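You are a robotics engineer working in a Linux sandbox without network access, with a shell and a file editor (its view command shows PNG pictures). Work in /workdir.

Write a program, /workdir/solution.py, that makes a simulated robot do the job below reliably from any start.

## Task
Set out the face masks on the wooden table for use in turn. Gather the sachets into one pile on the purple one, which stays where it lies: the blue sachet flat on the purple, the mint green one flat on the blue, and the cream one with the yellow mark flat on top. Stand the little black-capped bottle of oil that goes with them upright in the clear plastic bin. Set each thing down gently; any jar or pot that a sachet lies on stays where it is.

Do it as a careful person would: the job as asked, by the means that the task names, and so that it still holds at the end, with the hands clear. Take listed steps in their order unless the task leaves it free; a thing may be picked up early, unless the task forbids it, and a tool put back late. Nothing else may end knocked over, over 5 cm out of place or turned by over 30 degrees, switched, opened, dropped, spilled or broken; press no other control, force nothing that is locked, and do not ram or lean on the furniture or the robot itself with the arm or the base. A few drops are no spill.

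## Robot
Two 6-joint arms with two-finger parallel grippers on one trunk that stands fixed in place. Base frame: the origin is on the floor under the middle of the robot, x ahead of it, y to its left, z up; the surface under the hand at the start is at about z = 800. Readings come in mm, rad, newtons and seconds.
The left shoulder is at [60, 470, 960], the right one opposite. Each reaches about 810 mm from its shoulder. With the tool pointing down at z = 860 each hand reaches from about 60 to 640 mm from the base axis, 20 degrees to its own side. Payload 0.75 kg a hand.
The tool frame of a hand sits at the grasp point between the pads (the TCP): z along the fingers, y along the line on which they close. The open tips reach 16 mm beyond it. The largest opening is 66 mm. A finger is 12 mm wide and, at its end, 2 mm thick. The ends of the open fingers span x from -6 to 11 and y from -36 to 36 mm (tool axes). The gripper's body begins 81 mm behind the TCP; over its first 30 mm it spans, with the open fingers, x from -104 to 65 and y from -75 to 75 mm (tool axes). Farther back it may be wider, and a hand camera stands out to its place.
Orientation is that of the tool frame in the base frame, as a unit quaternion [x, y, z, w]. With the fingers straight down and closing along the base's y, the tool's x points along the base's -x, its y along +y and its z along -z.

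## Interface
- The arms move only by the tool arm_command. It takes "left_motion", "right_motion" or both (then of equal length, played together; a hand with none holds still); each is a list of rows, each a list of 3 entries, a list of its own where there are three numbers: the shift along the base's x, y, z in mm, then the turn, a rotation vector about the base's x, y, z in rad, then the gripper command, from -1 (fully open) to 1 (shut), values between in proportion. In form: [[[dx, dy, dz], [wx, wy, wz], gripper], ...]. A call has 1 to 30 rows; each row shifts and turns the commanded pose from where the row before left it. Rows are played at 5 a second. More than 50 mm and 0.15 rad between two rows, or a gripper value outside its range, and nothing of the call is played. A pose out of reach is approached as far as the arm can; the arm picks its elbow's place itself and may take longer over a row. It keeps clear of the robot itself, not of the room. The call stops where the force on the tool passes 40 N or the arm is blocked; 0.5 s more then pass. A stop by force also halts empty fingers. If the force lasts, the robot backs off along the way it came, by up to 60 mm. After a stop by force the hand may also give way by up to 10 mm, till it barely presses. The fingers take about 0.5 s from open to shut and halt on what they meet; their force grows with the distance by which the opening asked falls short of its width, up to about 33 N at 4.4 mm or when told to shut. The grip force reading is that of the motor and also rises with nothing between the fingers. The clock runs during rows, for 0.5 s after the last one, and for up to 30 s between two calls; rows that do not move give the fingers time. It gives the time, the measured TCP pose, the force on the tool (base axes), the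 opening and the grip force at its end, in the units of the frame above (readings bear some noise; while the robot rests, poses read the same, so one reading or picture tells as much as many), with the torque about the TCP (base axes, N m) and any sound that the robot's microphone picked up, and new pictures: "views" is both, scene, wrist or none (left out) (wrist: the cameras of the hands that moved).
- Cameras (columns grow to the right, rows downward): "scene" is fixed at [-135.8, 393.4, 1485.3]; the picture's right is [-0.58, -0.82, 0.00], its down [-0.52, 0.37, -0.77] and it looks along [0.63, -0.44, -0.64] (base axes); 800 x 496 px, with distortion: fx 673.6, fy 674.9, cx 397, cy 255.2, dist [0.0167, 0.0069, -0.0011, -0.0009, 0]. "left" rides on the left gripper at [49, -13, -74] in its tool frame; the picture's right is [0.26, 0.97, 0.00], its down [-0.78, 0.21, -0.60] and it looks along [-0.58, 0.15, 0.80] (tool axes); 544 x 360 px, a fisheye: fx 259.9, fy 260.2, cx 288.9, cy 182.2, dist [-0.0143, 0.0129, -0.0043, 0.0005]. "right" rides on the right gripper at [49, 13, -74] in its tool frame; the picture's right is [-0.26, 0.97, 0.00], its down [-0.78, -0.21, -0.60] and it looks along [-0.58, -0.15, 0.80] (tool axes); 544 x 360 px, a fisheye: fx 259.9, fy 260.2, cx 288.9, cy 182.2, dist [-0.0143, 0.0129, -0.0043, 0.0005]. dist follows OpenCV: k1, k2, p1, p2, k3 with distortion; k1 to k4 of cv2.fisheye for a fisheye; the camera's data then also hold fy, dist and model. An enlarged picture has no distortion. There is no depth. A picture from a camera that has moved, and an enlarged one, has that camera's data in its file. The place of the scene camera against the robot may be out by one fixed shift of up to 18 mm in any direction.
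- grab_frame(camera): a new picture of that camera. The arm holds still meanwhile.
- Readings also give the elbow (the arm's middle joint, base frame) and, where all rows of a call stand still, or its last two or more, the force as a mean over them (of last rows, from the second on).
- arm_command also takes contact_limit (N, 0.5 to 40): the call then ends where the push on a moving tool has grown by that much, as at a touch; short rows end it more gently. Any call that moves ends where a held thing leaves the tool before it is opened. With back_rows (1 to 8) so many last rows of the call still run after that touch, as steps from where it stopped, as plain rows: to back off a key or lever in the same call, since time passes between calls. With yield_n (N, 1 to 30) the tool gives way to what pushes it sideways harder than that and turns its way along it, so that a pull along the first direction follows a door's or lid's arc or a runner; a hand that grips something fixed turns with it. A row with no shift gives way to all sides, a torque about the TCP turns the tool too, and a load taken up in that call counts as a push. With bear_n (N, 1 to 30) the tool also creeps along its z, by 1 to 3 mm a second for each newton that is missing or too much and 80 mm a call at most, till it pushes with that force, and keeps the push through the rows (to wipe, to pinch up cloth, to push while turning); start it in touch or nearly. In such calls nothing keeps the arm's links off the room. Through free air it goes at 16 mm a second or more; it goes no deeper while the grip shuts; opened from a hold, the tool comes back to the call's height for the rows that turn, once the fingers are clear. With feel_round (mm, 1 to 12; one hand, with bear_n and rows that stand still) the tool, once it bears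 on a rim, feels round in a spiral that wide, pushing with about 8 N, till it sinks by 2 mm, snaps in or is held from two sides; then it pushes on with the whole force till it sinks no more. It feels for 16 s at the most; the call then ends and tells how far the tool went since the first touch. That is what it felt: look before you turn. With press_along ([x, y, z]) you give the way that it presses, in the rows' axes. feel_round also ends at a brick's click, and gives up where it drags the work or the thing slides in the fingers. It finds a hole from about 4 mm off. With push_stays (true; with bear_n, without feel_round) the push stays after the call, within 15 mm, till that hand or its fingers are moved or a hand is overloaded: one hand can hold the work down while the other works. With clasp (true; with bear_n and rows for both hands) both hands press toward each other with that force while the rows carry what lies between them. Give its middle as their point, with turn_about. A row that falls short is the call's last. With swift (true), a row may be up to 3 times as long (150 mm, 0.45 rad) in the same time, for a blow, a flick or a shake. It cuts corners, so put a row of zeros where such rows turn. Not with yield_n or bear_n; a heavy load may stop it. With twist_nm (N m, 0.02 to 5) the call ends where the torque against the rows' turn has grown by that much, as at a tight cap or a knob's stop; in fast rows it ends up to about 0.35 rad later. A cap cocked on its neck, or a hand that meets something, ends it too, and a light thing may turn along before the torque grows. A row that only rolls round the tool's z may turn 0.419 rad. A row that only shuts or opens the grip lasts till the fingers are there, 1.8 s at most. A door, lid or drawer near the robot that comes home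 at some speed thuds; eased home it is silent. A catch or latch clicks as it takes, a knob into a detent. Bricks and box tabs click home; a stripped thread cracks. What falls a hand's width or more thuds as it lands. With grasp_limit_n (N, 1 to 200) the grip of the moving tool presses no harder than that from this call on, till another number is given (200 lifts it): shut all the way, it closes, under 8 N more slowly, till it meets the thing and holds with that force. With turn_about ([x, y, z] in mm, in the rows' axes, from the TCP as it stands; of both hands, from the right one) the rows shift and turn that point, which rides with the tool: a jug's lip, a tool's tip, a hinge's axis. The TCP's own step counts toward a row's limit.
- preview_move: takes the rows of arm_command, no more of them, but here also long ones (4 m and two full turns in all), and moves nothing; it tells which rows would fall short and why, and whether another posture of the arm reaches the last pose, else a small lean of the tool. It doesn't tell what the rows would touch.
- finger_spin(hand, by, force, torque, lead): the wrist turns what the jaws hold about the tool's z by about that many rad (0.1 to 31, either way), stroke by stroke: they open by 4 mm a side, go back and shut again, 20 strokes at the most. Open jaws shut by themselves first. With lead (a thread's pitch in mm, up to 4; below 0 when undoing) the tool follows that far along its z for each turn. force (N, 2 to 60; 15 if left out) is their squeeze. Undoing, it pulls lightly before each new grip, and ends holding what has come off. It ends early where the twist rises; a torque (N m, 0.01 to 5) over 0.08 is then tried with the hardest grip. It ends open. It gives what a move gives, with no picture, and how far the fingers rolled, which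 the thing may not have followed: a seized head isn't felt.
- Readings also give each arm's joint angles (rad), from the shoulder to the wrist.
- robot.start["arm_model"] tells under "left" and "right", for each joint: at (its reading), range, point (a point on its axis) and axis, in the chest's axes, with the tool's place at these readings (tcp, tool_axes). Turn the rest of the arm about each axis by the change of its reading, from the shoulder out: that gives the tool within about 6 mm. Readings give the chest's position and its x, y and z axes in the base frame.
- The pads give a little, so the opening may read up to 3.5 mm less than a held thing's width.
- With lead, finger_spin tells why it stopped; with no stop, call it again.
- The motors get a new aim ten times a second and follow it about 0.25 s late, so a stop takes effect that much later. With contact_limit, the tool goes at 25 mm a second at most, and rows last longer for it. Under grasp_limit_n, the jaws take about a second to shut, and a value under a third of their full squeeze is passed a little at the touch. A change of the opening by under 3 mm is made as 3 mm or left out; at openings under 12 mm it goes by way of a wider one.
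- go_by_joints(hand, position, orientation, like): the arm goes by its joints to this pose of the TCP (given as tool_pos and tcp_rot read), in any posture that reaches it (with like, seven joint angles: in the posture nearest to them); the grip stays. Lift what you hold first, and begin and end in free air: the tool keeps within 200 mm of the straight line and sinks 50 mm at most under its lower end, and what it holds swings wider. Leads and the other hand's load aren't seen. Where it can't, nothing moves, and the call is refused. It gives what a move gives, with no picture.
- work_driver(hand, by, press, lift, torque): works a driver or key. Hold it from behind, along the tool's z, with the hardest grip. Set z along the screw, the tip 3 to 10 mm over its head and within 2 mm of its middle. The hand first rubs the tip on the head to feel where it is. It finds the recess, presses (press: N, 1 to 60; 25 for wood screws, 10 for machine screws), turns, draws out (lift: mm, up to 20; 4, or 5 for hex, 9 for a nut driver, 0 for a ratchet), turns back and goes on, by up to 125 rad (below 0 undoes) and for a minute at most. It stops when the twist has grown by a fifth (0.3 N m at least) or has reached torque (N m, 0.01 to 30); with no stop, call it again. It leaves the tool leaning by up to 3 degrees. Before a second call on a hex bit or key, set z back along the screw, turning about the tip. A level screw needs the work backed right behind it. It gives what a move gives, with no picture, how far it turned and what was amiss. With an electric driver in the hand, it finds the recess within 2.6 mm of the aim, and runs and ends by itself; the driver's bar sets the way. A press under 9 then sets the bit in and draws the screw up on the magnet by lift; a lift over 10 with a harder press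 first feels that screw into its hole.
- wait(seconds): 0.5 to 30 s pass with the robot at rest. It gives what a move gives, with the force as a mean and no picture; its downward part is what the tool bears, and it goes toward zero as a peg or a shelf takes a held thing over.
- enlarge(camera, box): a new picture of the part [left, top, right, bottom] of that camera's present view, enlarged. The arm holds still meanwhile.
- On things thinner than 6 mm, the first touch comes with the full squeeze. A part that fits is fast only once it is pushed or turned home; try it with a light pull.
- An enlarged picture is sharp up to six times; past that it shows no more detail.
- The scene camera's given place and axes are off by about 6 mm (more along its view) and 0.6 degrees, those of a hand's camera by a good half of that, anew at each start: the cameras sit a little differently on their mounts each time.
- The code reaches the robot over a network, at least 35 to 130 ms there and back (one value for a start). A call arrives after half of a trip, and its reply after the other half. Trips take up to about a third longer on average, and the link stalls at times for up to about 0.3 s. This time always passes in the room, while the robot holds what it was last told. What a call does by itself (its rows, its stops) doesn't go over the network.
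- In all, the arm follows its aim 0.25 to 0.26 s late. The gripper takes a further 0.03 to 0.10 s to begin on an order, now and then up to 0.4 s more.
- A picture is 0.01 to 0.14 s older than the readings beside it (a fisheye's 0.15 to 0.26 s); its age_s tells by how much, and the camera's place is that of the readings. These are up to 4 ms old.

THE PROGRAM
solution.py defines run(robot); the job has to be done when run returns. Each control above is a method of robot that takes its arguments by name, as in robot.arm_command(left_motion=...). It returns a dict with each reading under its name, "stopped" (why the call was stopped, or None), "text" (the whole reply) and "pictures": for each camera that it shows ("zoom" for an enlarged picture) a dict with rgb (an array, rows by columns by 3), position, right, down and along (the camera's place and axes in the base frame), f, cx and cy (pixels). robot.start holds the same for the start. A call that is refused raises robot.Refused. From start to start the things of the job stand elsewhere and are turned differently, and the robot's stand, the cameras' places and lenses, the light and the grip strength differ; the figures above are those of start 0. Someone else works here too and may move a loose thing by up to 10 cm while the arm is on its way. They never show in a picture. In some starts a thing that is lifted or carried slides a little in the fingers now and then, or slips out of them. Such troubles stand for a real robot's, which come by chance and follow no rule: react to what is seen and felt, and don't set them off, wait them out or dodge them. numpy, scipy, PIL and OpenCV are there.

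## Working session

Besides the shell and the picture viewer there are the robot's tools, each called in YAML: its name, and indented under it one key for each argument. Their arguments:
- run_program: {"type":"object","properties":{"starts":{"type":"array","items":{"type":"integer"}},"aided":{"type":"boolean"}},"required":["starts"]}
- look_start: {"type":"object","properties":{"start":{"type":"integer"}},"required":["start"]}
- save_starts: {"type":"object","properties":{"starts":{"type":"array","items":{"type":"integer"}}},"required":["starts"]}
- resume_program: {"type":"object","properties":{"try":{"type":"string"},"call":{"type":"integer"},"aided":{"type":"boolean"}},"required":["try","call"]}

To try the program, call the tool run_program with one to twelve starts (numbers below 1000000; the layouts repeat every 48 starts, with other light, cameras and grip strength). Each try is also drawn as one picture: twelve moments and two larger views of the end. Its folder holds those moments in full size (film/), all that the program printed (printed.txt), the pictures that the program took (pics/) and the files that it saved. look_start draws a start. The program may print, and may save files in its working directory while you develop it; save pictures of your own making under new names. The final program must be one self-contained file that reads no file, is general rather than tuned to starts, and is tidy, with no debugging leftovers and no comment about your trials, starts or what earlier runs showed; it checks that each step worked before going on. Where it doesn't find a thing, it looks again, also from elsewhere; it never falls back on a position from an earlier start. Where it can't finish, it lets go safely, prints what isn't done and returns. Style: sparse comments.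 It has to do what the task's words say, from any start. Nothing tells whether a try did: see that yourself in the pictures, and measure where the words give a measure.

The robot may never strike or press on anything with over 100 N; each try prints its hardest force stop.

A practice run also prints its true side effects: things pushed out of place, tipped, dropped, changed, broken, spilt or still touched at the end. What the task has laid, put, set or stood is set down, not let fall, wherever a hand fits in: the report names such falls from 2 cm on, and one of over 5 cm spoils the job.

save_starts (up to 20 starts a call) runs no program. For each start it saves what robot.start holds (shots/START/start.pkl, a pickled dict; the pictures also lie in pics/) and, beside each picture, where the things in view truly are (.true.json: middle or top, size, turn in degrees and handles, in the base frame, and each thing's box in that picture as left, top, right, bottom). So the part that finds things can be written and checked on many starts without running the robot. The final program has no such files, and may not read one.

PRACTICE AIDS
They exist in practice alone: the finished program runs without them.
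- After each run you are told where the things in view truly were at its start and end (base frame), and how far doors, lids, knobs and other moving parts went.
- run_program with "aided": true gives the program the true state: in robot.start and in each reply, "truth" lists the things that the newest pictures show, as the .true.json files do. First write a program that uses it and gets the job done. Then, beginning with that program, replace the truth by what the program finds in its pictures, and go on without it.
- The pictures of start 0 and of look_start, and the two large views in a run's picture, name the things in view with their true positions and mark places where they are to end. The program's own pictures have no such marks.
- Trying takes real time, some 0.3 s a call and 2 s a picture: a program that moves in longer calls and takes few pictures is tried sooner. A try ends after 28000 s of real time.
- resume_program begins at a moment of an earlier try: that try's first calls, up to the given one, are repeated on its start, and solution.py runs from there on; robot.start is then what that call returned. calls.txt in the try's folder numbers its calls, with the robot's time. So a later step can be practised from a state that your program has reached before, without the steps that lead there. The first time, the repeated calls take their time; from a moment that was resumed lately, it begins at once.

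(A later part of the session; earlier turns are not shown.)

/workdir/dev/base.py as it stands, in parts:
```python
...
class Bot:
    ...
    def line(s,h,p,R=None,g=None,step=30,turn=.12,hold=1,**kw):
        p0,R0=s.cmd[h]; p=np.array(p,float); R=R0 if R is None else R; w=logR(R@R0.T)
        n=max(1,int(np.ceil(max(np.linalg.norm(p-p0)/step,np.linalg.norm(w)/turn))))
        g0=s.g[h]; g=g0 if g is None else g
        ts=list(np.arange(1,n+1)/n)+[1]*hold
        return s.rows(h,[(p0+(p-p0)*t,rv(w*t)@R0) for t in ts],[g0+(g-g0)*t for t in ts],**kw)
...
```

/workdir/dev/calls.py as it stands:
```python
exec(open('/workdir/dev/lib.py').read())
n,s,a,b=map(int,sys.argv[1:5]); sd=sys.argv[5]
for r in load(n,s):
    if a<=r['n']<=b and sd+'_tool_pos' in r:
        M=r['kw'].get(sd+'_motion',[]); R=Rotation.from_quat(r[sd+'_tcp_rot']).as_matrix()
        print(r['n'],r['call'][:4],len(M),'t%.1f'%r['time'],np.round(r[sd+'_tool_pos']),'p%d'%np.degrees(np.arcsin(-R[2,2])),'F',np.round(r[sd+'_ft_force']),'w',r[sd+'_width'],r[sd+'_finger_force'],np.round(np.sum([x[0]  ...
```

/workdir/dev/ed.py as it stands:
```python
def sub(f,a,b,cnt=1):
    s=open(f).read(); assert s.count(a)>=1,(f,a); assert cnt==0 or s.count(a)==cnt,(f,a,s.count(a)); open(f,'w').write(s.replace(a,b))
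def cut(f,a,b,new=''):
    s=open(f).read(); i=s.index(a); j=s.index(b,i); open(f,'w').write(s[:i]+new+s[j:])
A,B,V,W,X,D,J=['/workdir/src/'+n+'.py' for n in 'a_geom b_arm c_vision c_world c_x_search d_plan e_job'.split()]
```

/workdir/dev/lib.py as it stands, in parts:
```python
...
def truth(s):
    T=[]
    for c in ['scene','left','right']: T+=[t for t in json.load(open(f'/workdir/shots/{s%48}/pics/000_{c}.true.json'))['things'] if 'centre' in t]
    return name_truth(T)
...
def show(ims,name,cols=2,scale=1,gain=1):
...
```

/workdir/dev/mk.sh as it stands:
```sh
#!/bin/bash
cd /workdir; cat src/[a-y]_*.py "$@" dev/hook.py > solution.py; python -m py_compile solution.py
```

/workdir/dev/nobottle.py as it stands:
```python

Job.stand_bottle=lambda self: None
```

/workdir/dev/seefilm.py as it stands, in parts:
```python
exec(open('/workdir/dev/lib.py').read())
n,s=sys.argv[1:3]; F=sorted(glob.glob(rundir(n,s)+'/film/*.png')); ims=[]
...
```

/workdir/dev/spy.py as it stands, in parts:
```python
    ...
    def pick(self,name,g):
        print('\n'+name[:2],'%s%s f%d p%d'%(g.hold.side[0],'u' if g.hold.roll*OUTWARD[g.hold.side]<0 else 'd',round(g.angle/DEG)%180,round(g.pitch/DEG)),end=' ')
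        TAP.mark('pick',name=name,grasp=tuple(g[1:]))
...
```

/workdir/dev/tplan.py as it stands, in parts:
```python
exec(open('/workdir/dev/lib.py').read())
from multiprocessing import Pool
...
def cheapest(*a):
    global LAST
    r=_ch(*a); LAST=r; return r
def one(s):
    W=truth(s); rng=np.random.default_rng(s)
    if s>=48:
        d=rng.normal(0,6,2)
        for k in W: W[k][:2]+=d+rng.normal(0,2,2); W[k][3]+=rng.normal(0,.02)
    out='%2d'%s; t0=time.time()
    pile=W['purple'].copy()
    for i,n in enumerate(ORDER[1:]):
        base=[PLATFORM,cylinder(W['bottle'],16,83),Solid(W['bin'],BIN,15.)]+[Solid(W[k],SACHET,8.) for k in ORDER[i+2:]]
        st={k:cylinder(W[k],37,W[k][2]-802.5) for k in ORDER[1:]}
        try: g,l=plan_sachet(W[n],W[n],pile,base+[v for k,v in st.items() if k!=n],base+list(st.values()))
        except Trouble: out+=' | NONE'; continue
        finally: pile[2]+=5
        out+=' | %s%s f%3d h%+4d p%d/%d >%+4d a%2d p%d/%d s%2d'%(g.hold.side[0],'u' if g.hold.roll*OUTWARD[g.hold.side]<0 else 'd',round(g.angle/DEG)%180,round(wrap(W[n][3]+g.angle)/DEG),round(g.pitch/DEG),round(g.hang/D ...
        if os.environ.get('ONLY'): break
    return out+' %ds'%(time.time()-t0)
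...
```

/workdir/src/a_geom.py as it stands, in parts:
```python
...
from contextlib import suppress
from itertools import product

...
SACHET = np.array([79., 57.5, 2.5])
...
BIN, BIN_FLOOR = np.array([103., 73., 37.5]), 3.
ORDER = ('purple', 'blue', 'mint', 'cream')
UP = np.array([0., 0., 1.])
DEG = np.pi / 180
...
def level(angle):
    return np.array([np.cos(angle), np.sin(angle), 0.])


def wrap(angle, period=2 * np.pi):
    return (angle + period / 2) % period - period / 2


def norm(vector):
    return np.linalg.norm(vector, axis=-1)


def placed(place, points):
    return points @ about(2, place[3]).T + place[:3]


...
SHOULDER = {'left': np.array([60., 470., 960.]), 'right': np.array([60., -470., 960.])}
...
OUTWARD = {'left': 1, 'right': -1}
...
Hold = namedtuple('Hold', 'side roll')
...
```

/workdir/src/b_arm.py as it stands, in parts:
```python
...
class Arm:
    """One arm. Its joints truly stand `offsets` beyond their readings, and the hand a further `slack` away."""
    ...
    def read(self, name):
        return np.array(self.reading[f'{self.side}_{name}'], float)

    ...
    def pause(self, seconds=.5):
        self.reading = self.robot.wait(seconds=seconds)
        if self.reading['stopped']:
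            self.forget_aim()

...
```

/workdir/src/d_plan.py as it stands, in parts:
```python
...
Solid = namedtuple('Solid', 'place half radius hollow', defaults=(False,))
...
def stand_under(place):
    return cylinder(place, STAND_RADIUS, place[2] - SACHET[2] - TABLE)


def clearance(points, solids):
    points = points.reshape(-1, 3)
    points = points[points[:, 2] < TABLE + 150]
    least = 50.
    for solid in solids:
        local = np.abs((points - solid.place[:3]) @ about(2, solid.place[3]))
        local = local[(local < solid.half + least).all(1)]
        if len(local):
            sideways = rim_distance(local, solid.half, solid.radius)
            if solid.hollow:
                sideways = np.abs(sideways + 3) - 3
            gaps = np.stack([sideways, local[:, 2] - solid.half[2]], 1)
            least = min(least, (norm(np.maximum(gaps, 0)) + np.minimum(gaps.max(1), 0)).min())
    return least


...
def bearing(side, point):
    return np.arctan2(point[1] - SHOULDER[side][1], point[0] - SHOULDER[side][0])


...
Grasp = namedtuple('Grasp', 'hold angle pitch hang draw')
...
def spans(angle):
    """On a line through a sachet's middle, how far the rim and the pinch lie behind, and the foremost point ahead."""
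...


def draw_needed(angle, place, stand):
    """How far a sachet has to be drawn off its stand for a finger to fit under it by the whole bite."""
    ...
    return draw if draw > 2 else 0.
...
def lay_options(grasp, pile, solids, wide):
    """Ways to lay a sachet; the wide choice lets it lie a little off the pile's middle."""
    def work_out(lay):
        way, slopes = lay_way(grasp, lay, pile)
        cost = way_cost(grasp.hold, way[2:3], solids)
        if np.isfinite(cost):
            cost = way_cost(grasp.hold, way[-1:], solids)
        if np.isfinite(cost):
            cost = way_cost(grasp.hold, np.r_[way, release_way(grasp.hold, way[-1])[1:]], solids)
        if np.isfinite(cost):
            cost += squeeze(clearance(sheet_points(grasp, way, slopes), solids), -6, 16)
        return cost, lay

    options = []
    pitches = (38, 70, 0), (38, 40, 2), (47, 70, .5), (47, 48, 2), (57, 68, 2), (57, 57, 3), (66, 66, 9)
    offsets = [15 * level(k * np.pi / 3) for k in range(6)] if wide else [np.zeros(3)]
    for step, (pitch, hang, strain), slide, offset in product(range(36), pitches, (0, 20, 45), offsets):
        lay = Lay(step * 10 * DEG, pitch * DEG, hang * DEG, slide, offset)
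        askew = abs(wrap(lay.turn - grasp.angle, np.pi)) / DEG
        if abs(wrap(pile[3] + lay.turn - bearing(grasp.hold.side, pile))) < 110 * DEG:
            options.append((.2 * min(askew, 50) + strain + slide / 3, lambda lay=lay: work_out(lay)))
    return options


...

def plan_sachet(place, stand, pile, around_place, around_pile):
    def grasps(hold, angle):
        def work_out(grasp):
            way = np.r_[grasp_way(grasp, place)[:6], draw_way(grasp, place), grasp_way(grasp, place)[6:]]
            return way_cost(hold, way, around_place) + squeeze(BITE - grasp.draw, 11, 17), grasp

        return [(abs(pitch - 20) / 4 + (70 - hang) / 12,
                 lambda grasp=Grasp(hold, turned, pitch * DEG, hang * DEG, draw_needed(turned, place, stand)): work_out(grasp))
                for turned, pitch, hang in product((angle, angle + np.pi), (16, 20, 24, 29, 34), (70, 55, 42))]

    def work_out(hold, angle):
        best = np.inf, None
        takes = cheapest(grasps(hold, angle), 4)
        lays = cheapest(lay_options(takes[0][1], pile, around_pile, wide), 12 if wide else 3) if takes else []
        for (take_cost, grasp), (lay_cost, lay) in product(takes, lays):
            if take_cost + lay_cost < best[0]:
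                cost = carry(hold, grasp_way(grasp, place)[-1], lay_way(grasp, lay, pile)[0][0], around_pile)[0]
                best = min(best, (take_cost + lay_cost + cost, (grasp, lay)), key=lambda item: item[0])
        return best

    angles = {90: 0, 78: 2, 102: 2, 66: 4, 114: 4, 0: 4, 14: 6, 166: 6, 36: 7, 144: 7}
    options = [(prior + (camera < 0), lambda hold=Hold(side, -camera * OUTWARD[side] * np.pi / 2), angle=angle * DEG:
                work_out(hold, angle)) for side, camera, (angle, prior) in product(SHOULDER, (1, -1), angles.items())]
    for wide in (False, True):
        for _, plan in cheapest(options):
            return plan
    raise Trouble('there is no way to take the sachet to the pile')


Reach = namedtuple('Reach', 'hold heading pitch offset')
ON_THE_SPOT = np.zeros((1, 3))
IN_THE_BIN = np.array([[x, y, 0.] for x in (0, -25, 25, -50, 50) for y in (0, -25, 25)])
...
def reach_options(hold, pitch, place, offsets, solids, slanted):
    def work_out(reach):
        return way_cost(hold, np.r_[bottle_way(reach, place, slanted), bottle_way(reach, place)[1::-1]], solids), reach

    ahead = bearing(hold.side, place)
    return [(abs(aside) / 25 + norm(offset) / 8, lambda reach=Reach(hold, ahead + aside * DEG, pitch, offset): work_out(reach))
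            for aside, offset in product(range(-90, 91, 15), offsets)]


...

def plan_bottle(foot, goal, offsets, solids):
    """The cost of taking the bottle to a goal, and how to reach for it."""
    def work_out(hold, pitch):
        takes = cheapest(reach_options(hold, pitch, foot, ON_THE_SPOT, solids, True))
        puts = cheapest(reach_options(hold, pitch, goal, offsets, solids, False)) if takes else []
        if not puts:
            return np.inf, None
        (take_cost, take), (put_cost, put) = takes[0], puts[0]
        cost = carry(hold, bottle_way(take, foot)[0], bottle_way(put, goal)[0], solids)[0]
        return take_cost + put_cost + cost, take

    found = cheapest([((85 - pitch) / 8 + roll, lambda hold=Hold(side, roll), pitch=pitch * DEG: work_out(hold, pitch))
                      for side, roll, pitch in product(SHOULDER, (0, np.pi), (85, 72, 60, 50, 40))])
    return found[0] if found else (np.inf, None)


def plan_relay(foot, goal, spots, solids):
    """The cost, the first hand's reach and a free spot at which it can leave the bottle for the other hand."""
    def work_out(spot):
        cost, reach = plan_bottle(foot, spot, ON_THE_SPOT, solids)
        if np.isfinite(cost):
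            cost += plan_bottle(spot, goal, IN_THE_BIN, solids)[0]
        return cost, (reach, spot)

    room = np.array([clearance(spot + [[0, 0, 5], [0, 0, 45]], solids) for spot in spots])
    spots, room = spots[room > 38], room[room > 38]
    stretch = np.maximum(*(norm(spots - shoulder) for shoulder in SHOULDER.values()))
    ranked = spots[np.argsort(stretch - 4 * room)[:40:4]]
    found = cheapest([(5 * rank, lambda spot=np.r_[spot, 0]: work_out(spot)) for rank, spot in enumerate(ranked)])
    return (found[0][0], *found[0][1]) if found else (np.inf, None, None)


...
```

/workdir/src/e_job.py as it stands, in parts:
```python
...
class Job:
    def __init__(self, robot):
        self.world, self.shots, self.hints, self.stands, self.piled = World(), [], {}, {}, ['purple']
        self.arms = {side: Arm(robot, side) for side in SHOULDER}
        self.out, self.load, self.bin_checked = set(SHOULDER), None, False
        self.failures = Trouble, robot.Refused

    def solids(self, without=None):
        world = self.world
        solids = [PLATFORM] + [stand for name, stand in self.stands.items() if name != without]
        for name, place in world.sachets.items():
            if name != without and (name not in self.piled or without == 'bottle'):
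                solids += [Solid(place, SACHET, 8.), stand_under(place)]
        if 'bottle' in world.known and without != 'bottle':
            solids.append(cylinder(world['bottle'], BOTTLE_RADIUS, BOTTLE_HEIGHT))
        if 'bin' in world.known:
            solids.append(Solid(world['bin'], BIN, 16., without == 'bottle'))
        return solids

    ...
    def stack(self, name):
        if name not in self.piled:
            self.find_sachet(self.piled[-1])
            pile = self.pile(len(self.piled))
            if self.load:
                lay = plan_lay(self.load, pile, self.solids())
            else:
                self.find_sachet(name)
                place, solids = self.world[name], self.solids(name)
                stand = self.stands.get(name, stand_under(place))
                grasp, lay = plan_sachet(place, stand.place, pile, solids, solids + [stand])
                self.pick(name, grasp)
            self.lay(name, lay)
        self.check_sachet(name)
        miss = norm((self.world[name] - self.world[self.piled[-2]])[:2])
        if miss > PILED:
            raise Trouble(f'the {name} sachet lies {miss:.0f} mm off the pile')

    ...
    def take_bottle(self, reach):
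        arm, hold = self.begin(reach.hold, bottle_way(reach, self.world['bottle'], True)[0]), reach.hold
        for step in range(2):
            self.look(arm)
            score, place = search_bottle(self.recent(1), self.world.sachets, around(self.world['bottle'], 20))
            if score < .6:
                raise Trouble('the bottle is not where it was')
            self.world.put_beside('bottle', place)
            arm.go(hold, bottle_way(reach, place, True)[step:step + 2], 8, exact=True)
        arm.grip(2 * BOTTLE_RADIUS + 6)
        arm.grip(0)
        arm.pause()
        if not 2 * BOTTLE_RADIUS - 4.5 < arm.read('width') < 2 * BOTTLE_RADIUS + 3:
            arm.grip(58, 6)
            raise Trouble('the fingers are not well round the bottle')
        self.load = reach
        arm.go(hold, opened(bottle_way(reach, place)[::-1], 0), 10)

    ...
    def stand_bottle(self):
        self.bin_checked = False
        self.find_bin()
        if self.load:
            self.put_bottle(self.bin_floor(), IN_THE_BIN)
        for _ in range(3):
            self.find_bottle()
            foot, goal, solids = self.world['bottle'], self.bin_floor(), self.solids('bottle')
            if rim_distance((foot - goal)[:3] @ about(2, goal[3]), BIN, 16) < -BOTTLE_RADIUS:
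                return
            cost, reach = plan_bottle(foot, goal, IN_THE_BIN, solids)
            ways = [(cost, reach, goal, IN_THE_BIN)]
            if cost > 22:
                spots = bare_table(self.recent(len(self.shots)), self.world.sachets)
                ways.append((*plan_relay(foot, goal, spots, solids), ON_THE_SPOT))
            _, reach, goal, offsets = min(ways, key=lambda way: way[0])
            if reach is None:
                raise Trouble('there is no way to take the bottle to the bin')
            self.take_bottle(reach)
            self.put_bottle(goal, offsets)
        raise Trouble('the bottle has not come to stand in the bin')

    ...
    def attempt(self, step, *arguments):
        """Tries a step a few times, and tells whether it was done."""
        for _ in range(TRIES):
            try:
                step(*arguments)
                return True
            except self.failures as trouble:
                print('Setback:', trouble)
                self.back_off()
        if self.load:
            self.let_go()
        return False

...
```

View /workdir/view/a.png

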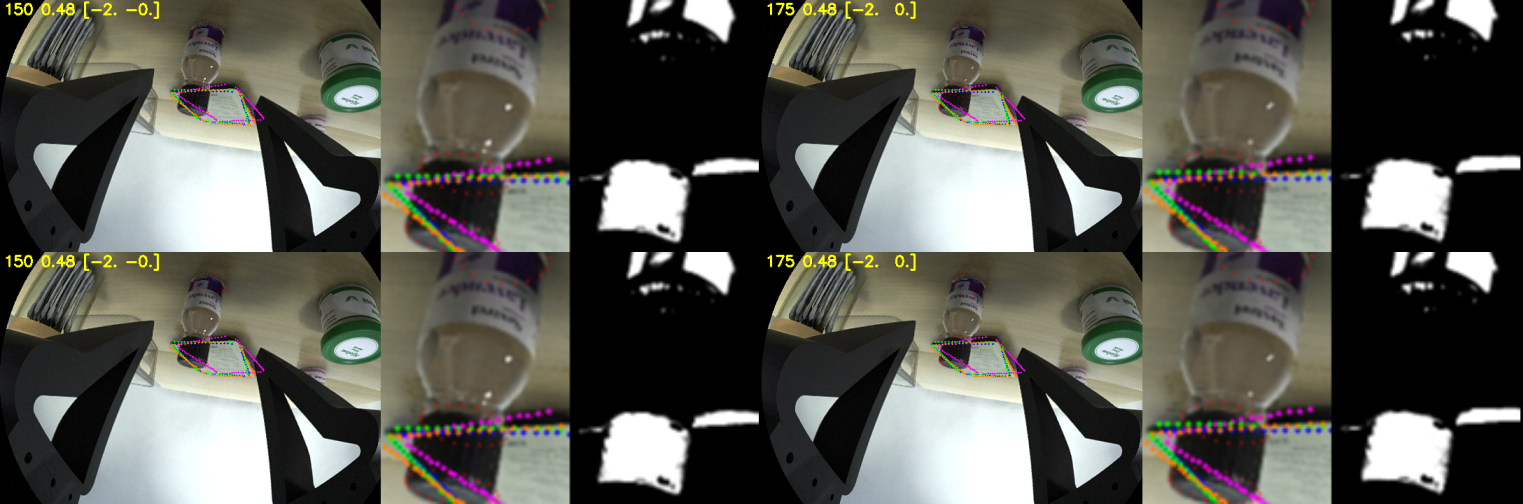

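```bash
cd /workdir; export OMP_NUM_THREADS=1 OPENBLAS_NUM_THREADS=1; python - <<'E'
exec(open('dev/ed.py').read())
sub(J,"if score < .6:","if score < .38:")
sub(D,"def plan_sachet(place, stand, pile, around_place, around_pile):","def plan_sachet(place, stand, pile, around_place, around_pile, failed):")
sub(D,"""    options = [(prior + (camera < 0), lambda hold=Hold(side, -camera * OUTWARD[side] * np.pi / 2), angle=angle * DEG:
                work_out(hold, angle)) for side, camera, (angle, prior) in product(SHOULDER, (1, -1), angles.items())]
""","""    options = []
    for side, camera, (angle, prior) in product(SHOULDER, (1, -1), angles.items()):
        hold, angle = Hold(side, -camera * OUTWARD[side] * np.pi / 2), angle * DEG
        repeats = sum(old.hold == hold and abs(wrap(old.angle - angle, np.pi)) < 5 * DEG for old in failed)
        options.append((prior + (camera < 0) + 6 * repeats, partial(work_out, hold, angle)))
""")
sub(A,"from itertools import product","from functools import partial\nfrom itertools import product")
sub(D,"lambda lay=lay: work_out(lay)","partial(work_out, lay)")
sub(D,"lambda grasp=Grasp(hold, turned, pitch * DEG, hang * DEG, draw_needed(turned, place, stand)): work_out(grasp))","partial(work_out, Grasp(hold, turned, pitch * DEG, hang * DEG, draw_needed(turned, place, stand))))")
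sub(D,"lambda reach=Reach(hold, ahead + aside * DEG, pitch, offset): work_out(reach))","partial(work_out, Reach(hold, ahead + aside * DEG, pitch, offset)))")
sub(D,"lambda spot=np.r_[spot, 0]: work_out(spot))","partial(work_out, np.r_[spot, 0]))")
sub(D,"def plan_bottle(foot, goal, offsets, solids):","def plan_bottle(foot, goal, offsets, solids, failed=()):")
sub(D,"""        return take_cost + put_cost + cost, take

    found = cheapest([((85 - pitch) / 8 + roll, lambda hold=Hold(side, roll), pitch=pitch * DEG: work_out(hold, pitch))""","""        repeats = sum(old.hold == hold and old.pitch == pitch for old in failed)
        return take_cost + put_cost + cost + 6 * repeats, take

    found = cheapest([((85 - pitch) / 8 + roll, partial(work_out, Hold(side, roll), pitch * DEG))""")
sub(D,"def plan_relay(foot, goal, spots, solids):","def plan_relay(foot, goal, spots, solids, failed):")
sub(D,"plan_bottle(foot, spot, ON_THE_SPOT, solids)","plan_bottle(foot, spot, ON_THE_SPOT, solids, failed)")
sub(J,"self.out, self.load, self.bin_checked = set(SHOULDER), None, False","self.out, self.load, self.bin_checked, self.failed = set(SHOULDER), None, False, []")
sub(J,"solids + [stand])\n                self.pick(name, grasp)","solids + [stand], self.failed)\n                self.failed.append(grasp)\n                self.pick(name, grasp)")
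sub(J,"plan_bottle(foot, goal, IN_THE_BIN, solids)","plan_bottle(foot, goal, IN_THE_BIN, solids, self.failed)")
sub(J,"plan_relay(foot, goal, spots, solids)","plan_relay(foot, goal, spots, solids, self.failed)")
sub(J,"            self.take_bottle(reach)\n","            self.failed.append(reach)\n            self.take_bottle(reach)\n            self.failed.pop()\n")
sub(J,'''        """Tries a step a few times, and tells whether it was done."""
''','''        """Tries a step a few times, and tells whether it was done."""
        self.failed = []
''')
sub('dev/tplan.py',"base+list(st.values()))","base+list(st.values()),())")
E
cat > dev/limit.py <<'E'

PINCH=0.001
LIM=iter([3,2,4]*9)
def pinch(self):
    self.reading=self.robot.arm_command(**{self.side+'_motion':[[[0,0,0],[0,0,0],1.]]},grasp_limit_n=3); self.opening=PINCH; self.pause(1.)
Arm.pinch=pinch
E
dev/mk.sh dev/nobottle.py dev/limit.py dev/spy.py
```

```text
(no output)
```

run_program:
  starts: [11,31,28,40,7,0]

```text
start 11: the program ran to its end; ended at 218 s after 121 calls; force stops 0; side effects: none; picture: runs/032_start11/film.png
truly, at the start (base frame, mm): oil dropper bottle middle [450.0, 120.0, 840.0], turned -90.0 degrees; clear organiser bin top [550.0, -101.0, 803.0], turned 176.0 degrees; face mask sachet middle [420.0, -20.0, 897.0], turned -90.0 degrees; face mask sachet middle [628.0, 154.0, 802.0], turned -69.0 degrees; face mask sachet middle [630.0, 330.0, 855.0], turned -90.0 degrees; face mask sachet middle [430.0, 260.0, 855.0], turned -90.0 degrees; cotton bud pot middle [420.0, -20.0, 847.0], turned -90.0 degrees; lid middle [450.0, 120.0, 874.0], turned -90.0 degrees; clear organiser bin middle [550.0, -101.0, 837.0], turned 176.0 degrees; clay mask jar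 middle [430.0, 260.0, 825.0], turned -90.0 degrees
truly, at the end (base frame, mm): oil dropper bottle middle [450.0, 120.0, 840.0], turned -90.0 degrees; clear organiser bin top [550.0, -101.0, 803.0], turned 176.0 degrees; face mask sachet middle [629.0, 162.0, 807.0]; face mask sachet middle [628.0, 154.0, 802.0], turned -69.0 degrees; face mask sachet middle [625.0, 162.0, 811.0]; face mask sachet middle [632.0, 163.0, 815.0]; lid middle [430.0, 260.0, 848.0], turned -90.0 degrees; dial middle [0.0, -720.0, 868.0], turned to 0.0 degrees (shut 0.0, open 355.0); clay mask jar middle [430.0, 260.0, 825.0], turned -90.0 degrees; kitchen timer middle [0.0, -720.0, 837.0], turned -170.0 degrees
truly, parts that move: dial turns from 0 (shut) to 355 (open) degrees: 0 at the start, 0 to 0 on the way, 0 at the end
views 5
bl ld f0 p20 w1.1/11 >-8 p57/57 s0 (-3 10 t3) 
mi lu f102 p20 w2.0/4 w1.3/21 >-59 p57/57 s0 (-7 -1 t0) 
cr lu f90 p20 w1.5/16 w2.0/5 >-59 p38/40 s0 (-2 7 t14) Done: the sachets are piled and the bottle stands in the bin.

start 31: the program ran to its end; ended at 278 s after 143 calls; force stops 0; side effects: none; picture: runs/032_start31/film.png
truly, at the start (base frame, mm): oil dropper bottle middle [300.0, -60.0, 840.0], turned -90.0 degrees; clear organiser bin top [436.0, -237.0, 803.0], turned -84.0 degrees; face mask sachet middle [270.0, -200.0, 897.0], turned -90.0 degrees; face mask sachet middle [570.0, -20.0, 802.0], turned -139.0 degrees; face mask sachet middle [480.0, 150.0, 855.0], turned -90.0 degrees; face mask sachet middle [280.0, 80.0, 855.0], turned -90.0 degrees; lid middle [300.0, -60.0, 874.0], turned -90.0 degrees; cotton bud pot middle [270.0, -200.0, 847.0], turned -90.0 degrees; clay mask jar middle [280.0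, 80.0, 825.0], turned -90.0 degrees; clear organiser bin middle [436.0, -237.0, 837.0], turned -84.0 degrees; face cream jar middle [480.0, 150.0, 825.0], turned -90.0 degrees
truly, at the end (base frame, mm): oil dropper bottle middle [300.0, -60.0, 840.0], turned -90.0 degrees; clear organiser bin top [436.0, -237.0, 803.0], turned -84.0 degrees; face mask sachet middle [576.0, -17.0, 807.0]; face mask sachet middle [570.0, -20.0, 802.0], turned -139.0 degrees; face mask sachet middle [576.0, -36.0, 811.0]; face mask sachet middle [574.0, -33.0, 815.0]; cotton bud pot middle [270.0, -199.0, 847.0], turned -90.0 degrees; clear organiser bin middle [436.0, -237.0, 837.0], turned -84.0 degrees
views 11
bl ru f90 p20 w0.9/15 w1.1/3 >+21 p47/48 s0 (5 1 t4) 
mi ru f78 p20 w1.7/16 w1.5/3 >+21 p47/48 s0 (-5 -11 t-16) 
cr lu f90 p20 w1.7/17 w1.9/5 >-29 p47/48 s20 (5 -5 t-1) Done: the sachets are piled and the bottle stands in the bin.

start 28: the program ran to its end; ended at 247 s after 126 calls; force stops 0; side effects: none; picture: runs/032_start28/film.png
truly, at the start (base frame, mm): oil dropper bottle middle [350.0, -106.0, 840.0], turned -90.0 degrees; clear organiser bin top [478.0, -309.0, 803.0], turned 166.0 degrees; face mask sachet middle [320.0, -246.0, 897.0], turned -90.0 degrees; face mask sachet middle [628.0, -98.0, 802.0], turned 74.0 degrees; face mask sachet middle [530.0, 104.0, 855.0], turned -90.0 degrees; face mask sachet middle [330.0, 34.0, 855.0], turned -90.0 degrees; lid middle [350.0, -106.0, 874.0], turned -90.0 degrees; clay mask jar middle [330.0, 34.0, 825.0], turned -90.0 degrees; cotton bud pot middle [320.0, -246.0, 847.0], turned -90.0 degrees; clear organiser bin middle [478.0, -309.0, 837.0], turned 166.0 degrees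; face cream jar middle [530.0, 104.0, 825.0], turned -90.0 degrees
truly, at the end (base frame, mm): oil dropper bottle middle [350.0, -106.0, 840.0], turned -90.0 degrees; clear organiser bin top [478.0, -309.0, 803.0], turned 166.0 degrees; face mask sachet middle [619.0, -135.0, 806.0]; face mask sachet middle [628.0, -98.0, 802.0], turned 74.0 degrees; face mask sachet middle [632.0, -110.0, 811.0]; face mask sachet middle [651.0, -100.0, 814.0]; cotton bud pot middle [320.0, -246.0, 847.0], turned -90.0 degrees; clear organiser bin middle [478.0, -309.0, 837.0], turned 166.0 degrees
views 8
bl rd f0 p20 <bl0.42?34>w0.9/14 >-6 p38/40 s0 <bl0.04?55>(-9 -38 t-31) 
mi ru f66 p20 w1.9/4 w0.9/28 >+14 p47/48 s0 (9 8 t-7) 
cr ru f78 p34 w1.9/4 w0.8/33 >+14 p47/48 s0 (22 -2 t-4) Done: the sachets are piled and the bottle stands in the bin.

start 40: the program ran to its end; ended at 247 s after 132 calls; force stops 0; side effects: none; picture: runs/032_start40/film.png
truly, at the start (base frame, mm): oil dropper bottle middle [350.0, -117.0, 840.0], turned -90.0 degrees; clear organiser bin top [469.0, -298.0, 803.0], turned 173.0 degrees; face mask sachet middle [320.0, -257.0, 897.0], turned -90.0 degrees; face mask sachet middle [617.0, -80.0, 802.0], turned -100.0 degrees; face mask sachet middle [530.0, 93.0, 855.0], turned -90.0 degrees; face mask sachet middle [330.0, 23.0, 855.0], turned -90.0 degrees; clay mask jar middle [330.0, 23.0, 825.0], turned -90.0 degrees; lid middle [350.0, -117.0, 874.0], turned -90.0 degrees; face cream jar middle [530.0, 93.0, 825.0], turned -90.0 degrees; cotton bud pot middle [320.0, -257.0, 847.0], turned -90.0 degrees; clear organiser bin middle [469.0, -298.0, 837.0], turned 173.0 degrees
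truly, at the end (base frame, mm): oil dropper bottle middle [350.0, -117.0, 840.0], turned -90.0 degrees; clear organiser bin top [469.0, -298.0, 803.0], turned 173.0 degrees; face mask sachet middle [612.0, -73.0, 807.0]; face mask sachet middle [617.0, -80.0, 802.0], turned -100.0 degrees; face mask sachet middle [618.0, -67.0, 811.0]; face mask sachet middle [614.0, -73.0, 815.0]; cotton bud pot middle [320.0, -256.0, 847.0], turned -90.0 degrees; clear organiser bin middle [469.0, -298.0, 837.0], turned 173.0 degrees
views 8
bl ru f90 p20 w0.6/33 w1.8/5 >+80 p38/40 s0 (5 10 t17) 
mi ru f78 p20 w1.8/5 w1.5/3 >+20 p47/48 s0 (5 8 t6) 
cr lu f102 p20 w1.5/13 w1.2/21 >-40 p38/40 s45 (-4 -4 t-2) Done: the sachets are piled and the bottle stands in the bin.

start 7: the program ran to its end; ended at 271 s after 137 calls; force stops 0; side effects: none; picture: runs/032_start7/film.png
truly, at the start (base frame, mm): oil dropper bottle middle [284.0, -60.0, 840.0], turned -90.0 degrees; clear organiser bin top [432.0, -244.0, 803.0], turned -65.0 degrees; face mask sachet middle [254.0, -200.0, 897.0], turned -90.0 degrees; face mask sachet middle [414.0, -50.0, 802.0], turned 0.0 degrees; face mask sachet middle [464.0, 150.0, 855.0], turned -90.0 degrees; face mask sachet middle [264.0, 80.0, 855.0], turned -90.0 degrees; lid middle [264.0, 80.0, 848.0], turned -90.0 degrees; clay mask jar middle [264.0, 80.0, 825.0], turned -90.0 degrees; lid middle [464.0, 150.0, 848.0], turned -90.0 degrees; lid middle [284.0, -60.0, 874.0], turned -90.0 degrees; face cream jar middle [464.0, 150.0, 825.0], turned -90.0 degrees; clear organiser bin middle [432.0, -244.0, 837.0], turned -65.0 degrees; cotton bud pot middle [254.0, -200.0, 847.0], turned -90.0 degrees
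truly, at the end (base frame, mm): oil dropper bottle middle [284.0, -60.0, 840.0], turned -90.0 degrees; clear organiser bin top [432.0, -244.0, 803.0], turned -65.0 degrees; face mask sachet middle [428.0, -41.0, 807.0]; face mask sachet middle [414.0, -50.0, 802.0], turned 0.0 degrees; face mask sachet middle [421.0, -58.0, 811.0]; face mask sachet middle [419.0, -58.0, 815.0]; cotton bud pot middle [254.0, -200.0, 847.0], turned -90.0 degrees; clear organiser bin middle [432.0, -244.0, 837.0], turned -65.0 degrees
views 8
bl ru f102 p20 w1.1/12 w1.9/4 >+28 p66/66 s0 (14 -4 t11) 
mi lu f90 p20 w0.3/22 w0.3/33 >-81 p47/48 s0 (10 -6 t-8) 
cr lu f90 p20 <cr0.47?103>w0.5/29 w1.9/5 >-31 p57/57 s0 (4 -2 t-5) Done: the sachets are piled and the bottle stands in the bin.

start 0: the program ran to its end; ended at 555 s after 271 calls; force stops 0; side effects: none; picture: runs/032_start0/film.png
truly, at the start (base frame, mm): oil dropper bottle middle [400.0, 64.0, 840.0], turned -90.0 degrees; face mask sachet middle [370.0, -76.0, 897.0], turned -90.0 degrees; face mask sachet middle [520.0, 162.0, 802.0], turned 96.0 degrees; face mask sachet middle [580.0, 274.0, 855.0], turned -90.0 degrees; face mask sachet middle [380.0, 204.0, 855.0], turned -90.0 degrees; cotton bud pot middle [370.0, -76.0, 847.0], turned -90.0 degrees; lid middle [400.0, 64.0, 874.0], turned -90.0 degrees; clear organiser bin middle [521.0, -115.0, 837.0], turned -176.0 degrees; clay mask jar middle [380.0, 204.0, 825.0], turned -90.0 degrees
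truly, at the end (base frame, mm): oil dropper bottle middle [400.0, 64.0, 840.0], turned -90.0 degrees; clear organiser bin top [521.0, -115.0, 803.0], turned -176.0 degrees; face mask sachet middle [520.0, 167.0, 807.0]; face mask sachet middle [520.0, 162.0, 802.0], turned 96.0 degrees; face mask sachet middle [527.0, 147.0, 822.0]; face mask sachet middle [432.0, 247.0, 836.0], turned -160.0 degrees; lid middle [380.0, 204.0, 848.0], turned -90.0 degrees
truly, parts that move: dial turns from 0 (shut) to 355 (open) degrees: 0 at the start, 0 to 0 on the way, 0 at the end
views 5
bl ld f0 p20 w1.2/11 >+55 p66/66 s0 (3 4 t-2) 
mi lu f90 p20 w0.8/27 w1.9/4 >-85 p47/70 s0 (19 5 t5) 
cr lu f102 p20 <cr0.06?90>Setback: the cream sachet is not where it was
@90 Setback: the cream sachet is not to be seen
@148 Setback: the cream sachet is not to be seen
@210 Setback: the cream sachet is not to be seen
@270 Not done: the cream sachet is not on the pile
```

```bash
cd /workdir; export OMP_NUM_THREADS=1 OPENBLAS_NUM_THREADS=1; python dev/seepics.py 32 0 38 41 49 52 55 71 74 75 76 77 78 79 80 81 82 83 84 85 86 | cut -c1-200; python dev/calls.py 32 0 35 48 left | cut -c1-160;python dev/calls.py 32 0 66 86 left | cut -c1-160
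```

```text
[6, 9, 12, 16, 19, 23, 26, 29, 38, 41, 50, 53, 56, 61, 76, 79, 87, 90, 93, 96, 99, 102, 105, 108, 111, 114, 117, 121, 125, 129, 132, 135, 138, 141, 144, 148, 152, 155, 159, 162, 165, 168, 171, 174, 17
35 arm_ 18 t70.5 [ 301.   12. 1074.] p71 F [-2.  2. -8.] w 0.8 10.6 [-11.  90. 147.] 
36 arm_ 15 t74.2 [ 492.  220. 1060.] p68 F [-18.  15. -10.] w 1.0 11.2 [193. 206. -31.] 
37 wait 0 t75.4 [ 493.  220. 1061.] p68 F [-18.  14. -10.] w 0.8 9.1  
39 arm_ 7 t77.8 [526. 190. 997.] p68 F [-21.  18.  -7.] w 1.0 11.3 [ 36. -34. -62.] 
40 wait 0 t79.0 [526. 190. 997.] p68 F [-19.  16.  -5.] w 1.0 11.2  
42 arm_ 28 t85.7 [480. 113. 843.] p68 F [-5.  5.  3.] w 1.0 10.7 [ -49.  -76. -157.] 
43 arm_ 1 t86.5 [481. 112. 846.] p68 F [-18.  21.  -1.] w 1.0 10.9 [ 2. -2.  5.] 
44 arm_ 1 t87.4 [480. 112. 844.] p68 F [ 20. -23.  -3.] w 1.0 10.7 [ 1. -1. 19.] 
45 arm_ 2 t88.5 [487. 121. 849.] p68 F [ 20. -22.  -3.] w 23.6 0.1 [ 9. 12.  5.] 
46 arm_ 8 t90.7 [466.  91. 838.] p68 F [-18.  23.   1.] w 23.6 0.1 [-25. -33. -32.] 
47 arm_ 12 t93.8 [428. 110. 988.] p68 F [ 18. -22.   4.] w 23.6 0.0 [-41.  25. 166.] 
48 arm_ 6 t95.8 [ 505.  183. 1027.] p86 F [ 7. -6. -3.] w 65.8 0.1 [77. 73. 42.] 
66 arm_ 5 t123.4 [591. 342. 884.] p18 F [-22.  -3.   5.] w 0.7 26.8 [  2.  17. -25.] 
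67 arm_ 8 t125.6 [589. 321. 871.] p18 F [23.  3. -8.] w 45.8 0.0 [ -0. -24.   7.] 
68 arm_ 1 t126.5 [590. 320. 874.] p18 F [-8. -0. -2.] w 45.8 0.0 [ 1.  0. -0.] 
69 arm_ 1 t127.3 [590. 320. 873.] p18 F [4. 1. 4.] w 45.8 0.1 [ -5.  -0. -20.] 
70 arm_ 6 t129.2 [589. 326. 888.] p18 F [17.  1. -8.] w 21.0 0.1 [ 3.  7. 39.] 
71 arm_ 1 t130.7 [589. 326. 889.] p18 F [15.  0. -2.] w 1.9 4.0 [0 0 0] 
72 wait 0 t132.3 [589. 326. 889.] p18 F [14.  1. -1.] w 1.9 4.7  
73 arm_ 18 t136.6 [ 564.  298. 1023.] p67 F [-1.  0. -8.] w 1.2 2.6 [-33. -29. 137.] 
74 arm_ 9 t139.1 [ 514.  139. 1024.] p67 F [-21.  12.  -7.] w 1.3 2.1 [ -44. -161.  -21.] 
75 wait 0 t140.3 [ 514.  139. 1024.] p67 F [-19.  13.  -6.] w 1.3 2.5  
77 arm_ 5 t142.4 [522. 135. 970.] p68 F [ 3. -2.  7.] w 1.3 2.7 [  5.  -3. -59.] 
78 wait 0 t143.5 [522. 135. 969.] p68 F [ 3. -1.  5.] w 1.3 2.6  
80 arm_ 22 t149.0 [521. 203. 856.] p45 F [ 3. -2.  5.] w 1.7 3.8 [   1.   72. -116.] 
81 arm_ 1 t149.8 [521. 205. 855.] p45 F [ 4. -2.  3.] w 1.4 3.1 [-1.  1.  1.] 
82 arm_ 2 t150.9 [522. 197. 862.] p45 F [-2.  1. -9.] w 24.1 0.0 [  5. -13.  30.] 
83 arm_ 8 t153.1 [518. 232. 850.] p45 F [15. -5. -7.] w 24.0 0.1 [ -6.  40. -18.] 
84 arm_ 11 t156.0 [ 514.  251. 1001.] p45 F [ 0. -1. -9.] w 24.0 0.0 [ -7.  20. 155.] 
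85 arm_ 10 t158.6 [ 505.  185. 1031.] p86 F [-23.  14. -10.] w 65.9 0.1 [-10. -68.  12.] 
86 wait 0 t159.8 [ 506.  186. 1031.] p86 F [-21.  14. -10.] w 65.9 0.1  
```

View /workdir/view/a.png

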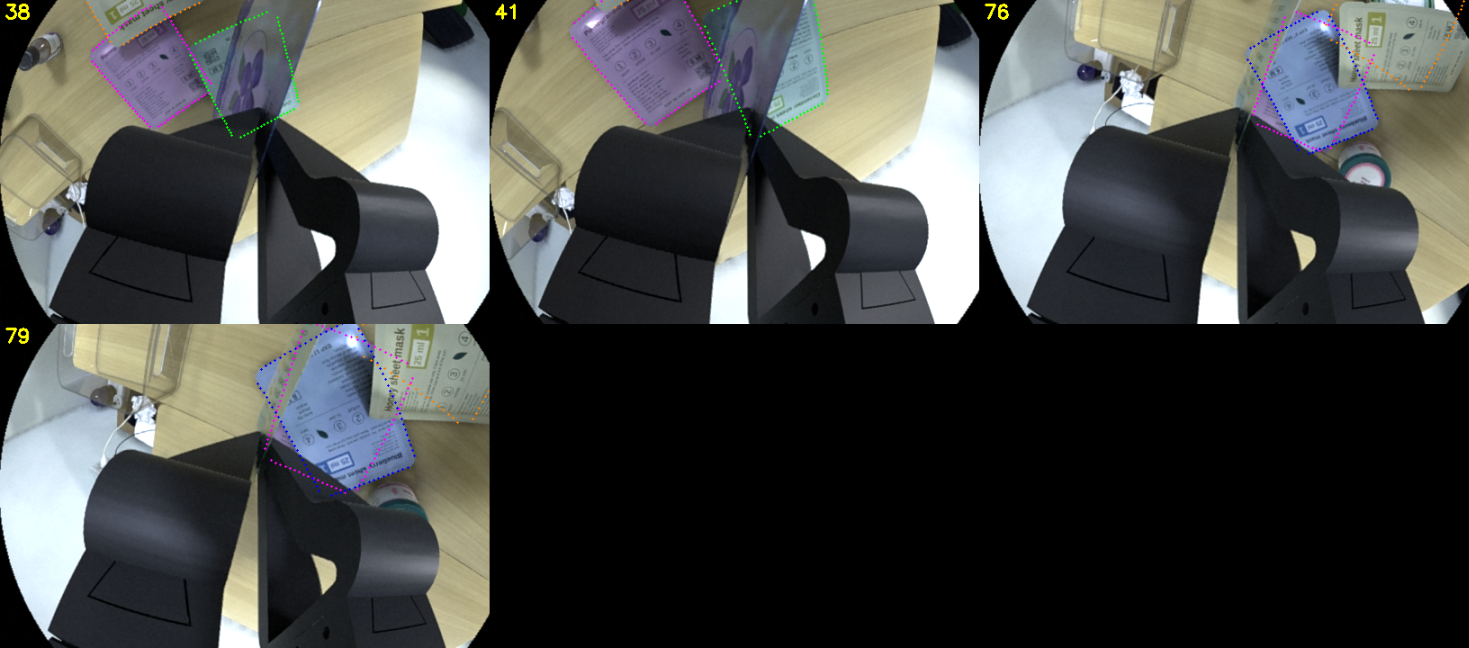

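```bash
cd /workdir; export OMP_NUM_THREADS=1 OPENBLAS_NUM_THREADS=1; python - <<'E'
exec(open('dev/ed.py').read())
sub(D,"def clearance(points, solids):",'''def slab(place):
    """A sachet, thickened downwards so that nothing planned slips through it."""
    return Solid(place - [0, 0, 10, 0], SACHET + 10 * UP, 8.)


def clearance(points, solids):''')
sub(J,"[Solid(place, SACHET, 8.), stand_under(place)]","[slab(place), stand_under(place)]")
sub(D,"solids), -6, 16)","solids), 0, 18)")
sub('dev/tplan.py',"Solid(W[k],SACHET,8.)","slab(W[k])")
sub('dev/lib.py',"Solid(W[k],SACHET,8.)","slab(W[k])")
E
time timeout 570 python dev/tplan.py > view/plan.txt; awk -F'|' '/NONE|W|c[3-9][0-9]|c2[4-9]|p66/' view/plan.txt | cut -c1-170; wc -l view/plan.txt
```

```text
 0 | NONE | NONE | lu f102 h -78 p20/70 > -74 a 2 p38/70 s 0 c4 60s
 2 | ru f 78 h +78 p20/70 > +51 a28 p38/40 s45 c59 | lu f114 h -66 p20/70 > -69 a 4 p47/48 s 0 c9 | lu f102 h -78 p20/70 > -69 a 8 p57/57 s 0 c7 11s
 4 | ld f  0 h  +0 p20/70 >  +1 a50 p47/48 s 0 c25 | lu f 90 h -90 p29/70 > -49 a10 p57/57 s 0 c14 | lu f 90 h -90 p20/70 > -39 a 0 p57/57 s 0 c3 6s
 6 | ld f  0 h  +0 p20/70 > +53 a60 p57/57 s20 c35 | lu f 90 h -90 p20/70 >-107 a10 p57/68 s 0 c20 | lu f102 h -78 p20/70 > -77 a 8 p57/68 s 0 c5 13s
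 7 | ru f102 h+102 p20/70 > +30 a18 p66/66 s 0 c18 | lu f 90 h -90 p20/70 > -80 a80 p47/48 s 0 c12 | lu f 78 h-102 p20/70 > -30 a18 p57/57 s 0 c9 12s
 9 | lu f102 h -78 p20/70 >-102 a52 p66/66 s20 c49 | lu f 78 h-102 p34/70 > -82 a 8 p38/40 s 0 c12 | lu f 90 h -90 p20/70 > -62 a 0 p38/40 s 0 c2 8s
12 | ru f 90 h +90 p20/70 > +54 a60 p47/48 s 0 c24W | lu f 90 h -90 p20/70 >  -6 a 0 p57/57 s 0 c11W | lu f 90 h -90 p20/70 >  -6 a 0 p57/57 s 0 c3 40s
14 | lu f102 h -78 p20/70 > -60 a78 p66/66 s 0 c31 | lu f 90 h -90 p20/70 > -70 a80 p47/48 s 0 c12 | lu f 66 h-114 p20/70 > -10 a16 p57/57 s 0 c11 8s
17 | ru f 90 h +90 p20/70 > +50 a60 p57/57 s45 c31 | lu f 90 h -90 p20/70 > -10 a 0 p57/57 s 0 c9 | lu f 90 h -90 p20/70 > -10 a 0 p57/57 s 0 c4 8s
21 | ru f 90 h +90 p20/70 > +42 a20 p38/40 s20 c36 | lu f102 h -78 p20/70 > -98 a 8 p57/57 s 0 c12 | lu f 90 h -90 p20/70 > -98 a20 p57/57 s 0 c7 10s
27 | ld f  0 h  +0 p20/70 >  +4 a70 p38/40 s20 c24 | lu f 90 h -90 p20/70 > -16 a40 p47/48 s20 c17 | lu f 90 h -90 p20/70 > -16 a40 p47/48 s20 c17 8s
28 | rd f  0 h  +0 p20/70 >  -6 a10 p38/40 s 0 c11 | ru f 78 h +78 p20/70 > +14 a48 p47/48 s 0 c14 | ru f 78 h +78 p34/70 > +14 a48 p47/48 s 0 c29 8s
29 | ru f 78 h +78 p20/70 > +34 a 2 p38/40 s45 c37 | lu f102 h -78 p20/70 > -66 a58 p38/40 s 0 c17 | lu f 90 h -90 p20/70 > -66 a70 p38/40 s 0 c12 8s
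33 | ld f166 h -14 p20/70 >  +4 a16 p38/40 s20 c30 | lu f 90 h -90 p20/70 > -36 a20 p47/48 s 0 c13 | lu f 90 h -90 p20/70 > -36 a20 p47/48 s 0 c11 9s
37 | lu f102 h -78 p20/70 > -56 a82 p47/48 s 0 c25 | lu f 90 h -90 p20/70 > -56 a70 p47/48 s 0 c12 | lu f 90 h -90 p20/70 > -26 a40 p47/48 s 0 c12 9s
39 | ru f 90 h +90 p20/70 > +37 a90 p47/48 s20 c29 | lu f 90 h -90 p20/70 > -43 a10 p57/57 s 0 c6 | lu f 90 h -90 p20/70 > -43 a10 p57/57 s 0 c5 7s
40 | ru f 90 h +90 p20/70 > +80 a 0 p38/40 s 0 c5 | ru f 78 h +78 p20/70 > +80 a12 p38/40 s 0 c11 | ru f 78 h +78 p34/70 > +80 a12 p38/40 s 0 c26 6s
44 | lu f102 h -78 p20/70 >  -6 a22 p57/57 s45 c41 | lu f102 h -78 p20/70 > -56 a72 p38/40 s 0 c19 | lu f 90 h -90 p20/70 >  -6 a10 p47/48 s 0 c5 7s
45 | ru f 90 h +90 p20/70 > +25 a 0 p38/40 s20 c26 | lu f 90 h -90 p20/70 > -35 a60 p57/57 s 0 c14 | lu f 78 h-102 p20/70 > -15 a28 p47/48 s 0 c10 9s
46 | lu f102 h -78 p20/70 > +10 a 2 p66/66 s 0 c27 | lu f 90 h -90 p20/70 >  +0 a 0 p57/57 s 0 c10 | lu f 90 h -90 p20/70 >  +0 a 0 p57/57 s 0 c3 7s
48 view/plan.txt
real	4m0.497s
user	7m52.028s
sys	0m0.129s
```

```bash
cd /workdir; export OMP_NUM_THREADS=1 OPENBLAS_NUM_THREADS=1; cat > dev/top.py <<'E'
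exec(open('/workdir/dev/lib.py').read())
import re
ims=[]
P={int(l[:2]):l for l in open('/workdir/view/plan.txt')}
for s in map(int,sys.argv[1:]):
    W=truth(s); im=np.full((330,330,3),255,np.uint8); c=W['purple']
    f=lambda p:np.round(np.stack([165-(p[...,1]-c[1])*.62,165-(p[...,0]-c[0])*.62],-1)).astype(np.int32)
    box=lambda pl,h:f(placed(pl,np.array([[1,1,0],[1,-1,0],[-1,-1,0],[-1,1,0]])*h))
    for k,col in zip(ORDER,[(160,0,160),(0,0,255),(0,170,0),(230,140,0)]):
        cv2.polylines(im,[box(W[k],SACHET)],True,col,2 if k!='purple' else 1)
        if k!='purple': cv2.circle(im,f(W[k]).tolist(),int(.62*(37 if k=='blue' else 32)),col,1)
    cv2.circle(im,f(W['bottle']).tolist(),10,(0,0,0),-1); cv2.polylines(im,[box(W['bin'],BIN)],True,(120,120,120),1)
    for sd in SHOULDER: cv2.line(im,f(c[:3]).tolist(),f(c[:3]-400*level(bearing(sd,c))).tolist(),(200,200,200),1); 
    m=re.search(r'f *(\d+) .*?> *([+-]\d+)',P[s].split('|')[1])
    if m:
        a,h=int(m[1])*DEG,int(m[2])*DEG; cv2.polylines(im,[box(np.r_[c[:3],h-a],SACHET)],True,(255,0,0),1); cv2.line(im,f(c[:3]-spans(a)[1]*level(h)).tolist(),f(c[:3]-200*level(h)).tolist(),(255,0,0),3)
    cv2.putText(im,'%d L%d R%d'%(s,norm((c[:3]-SHOULDER['left'])[:2]),norm((c[:3]-SHOULDER['right'])[:2])),(4,16),0,.55,(0,0,0),2); cv2.rectangle(im,(0,0),(329,329),(0,0,0),1); ims.append(im)
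show(ims,'a',4)
E
python dev/top.py 0 2 6 9 12 14 17 21 29 33 44 46
```

```text
(no output)
```

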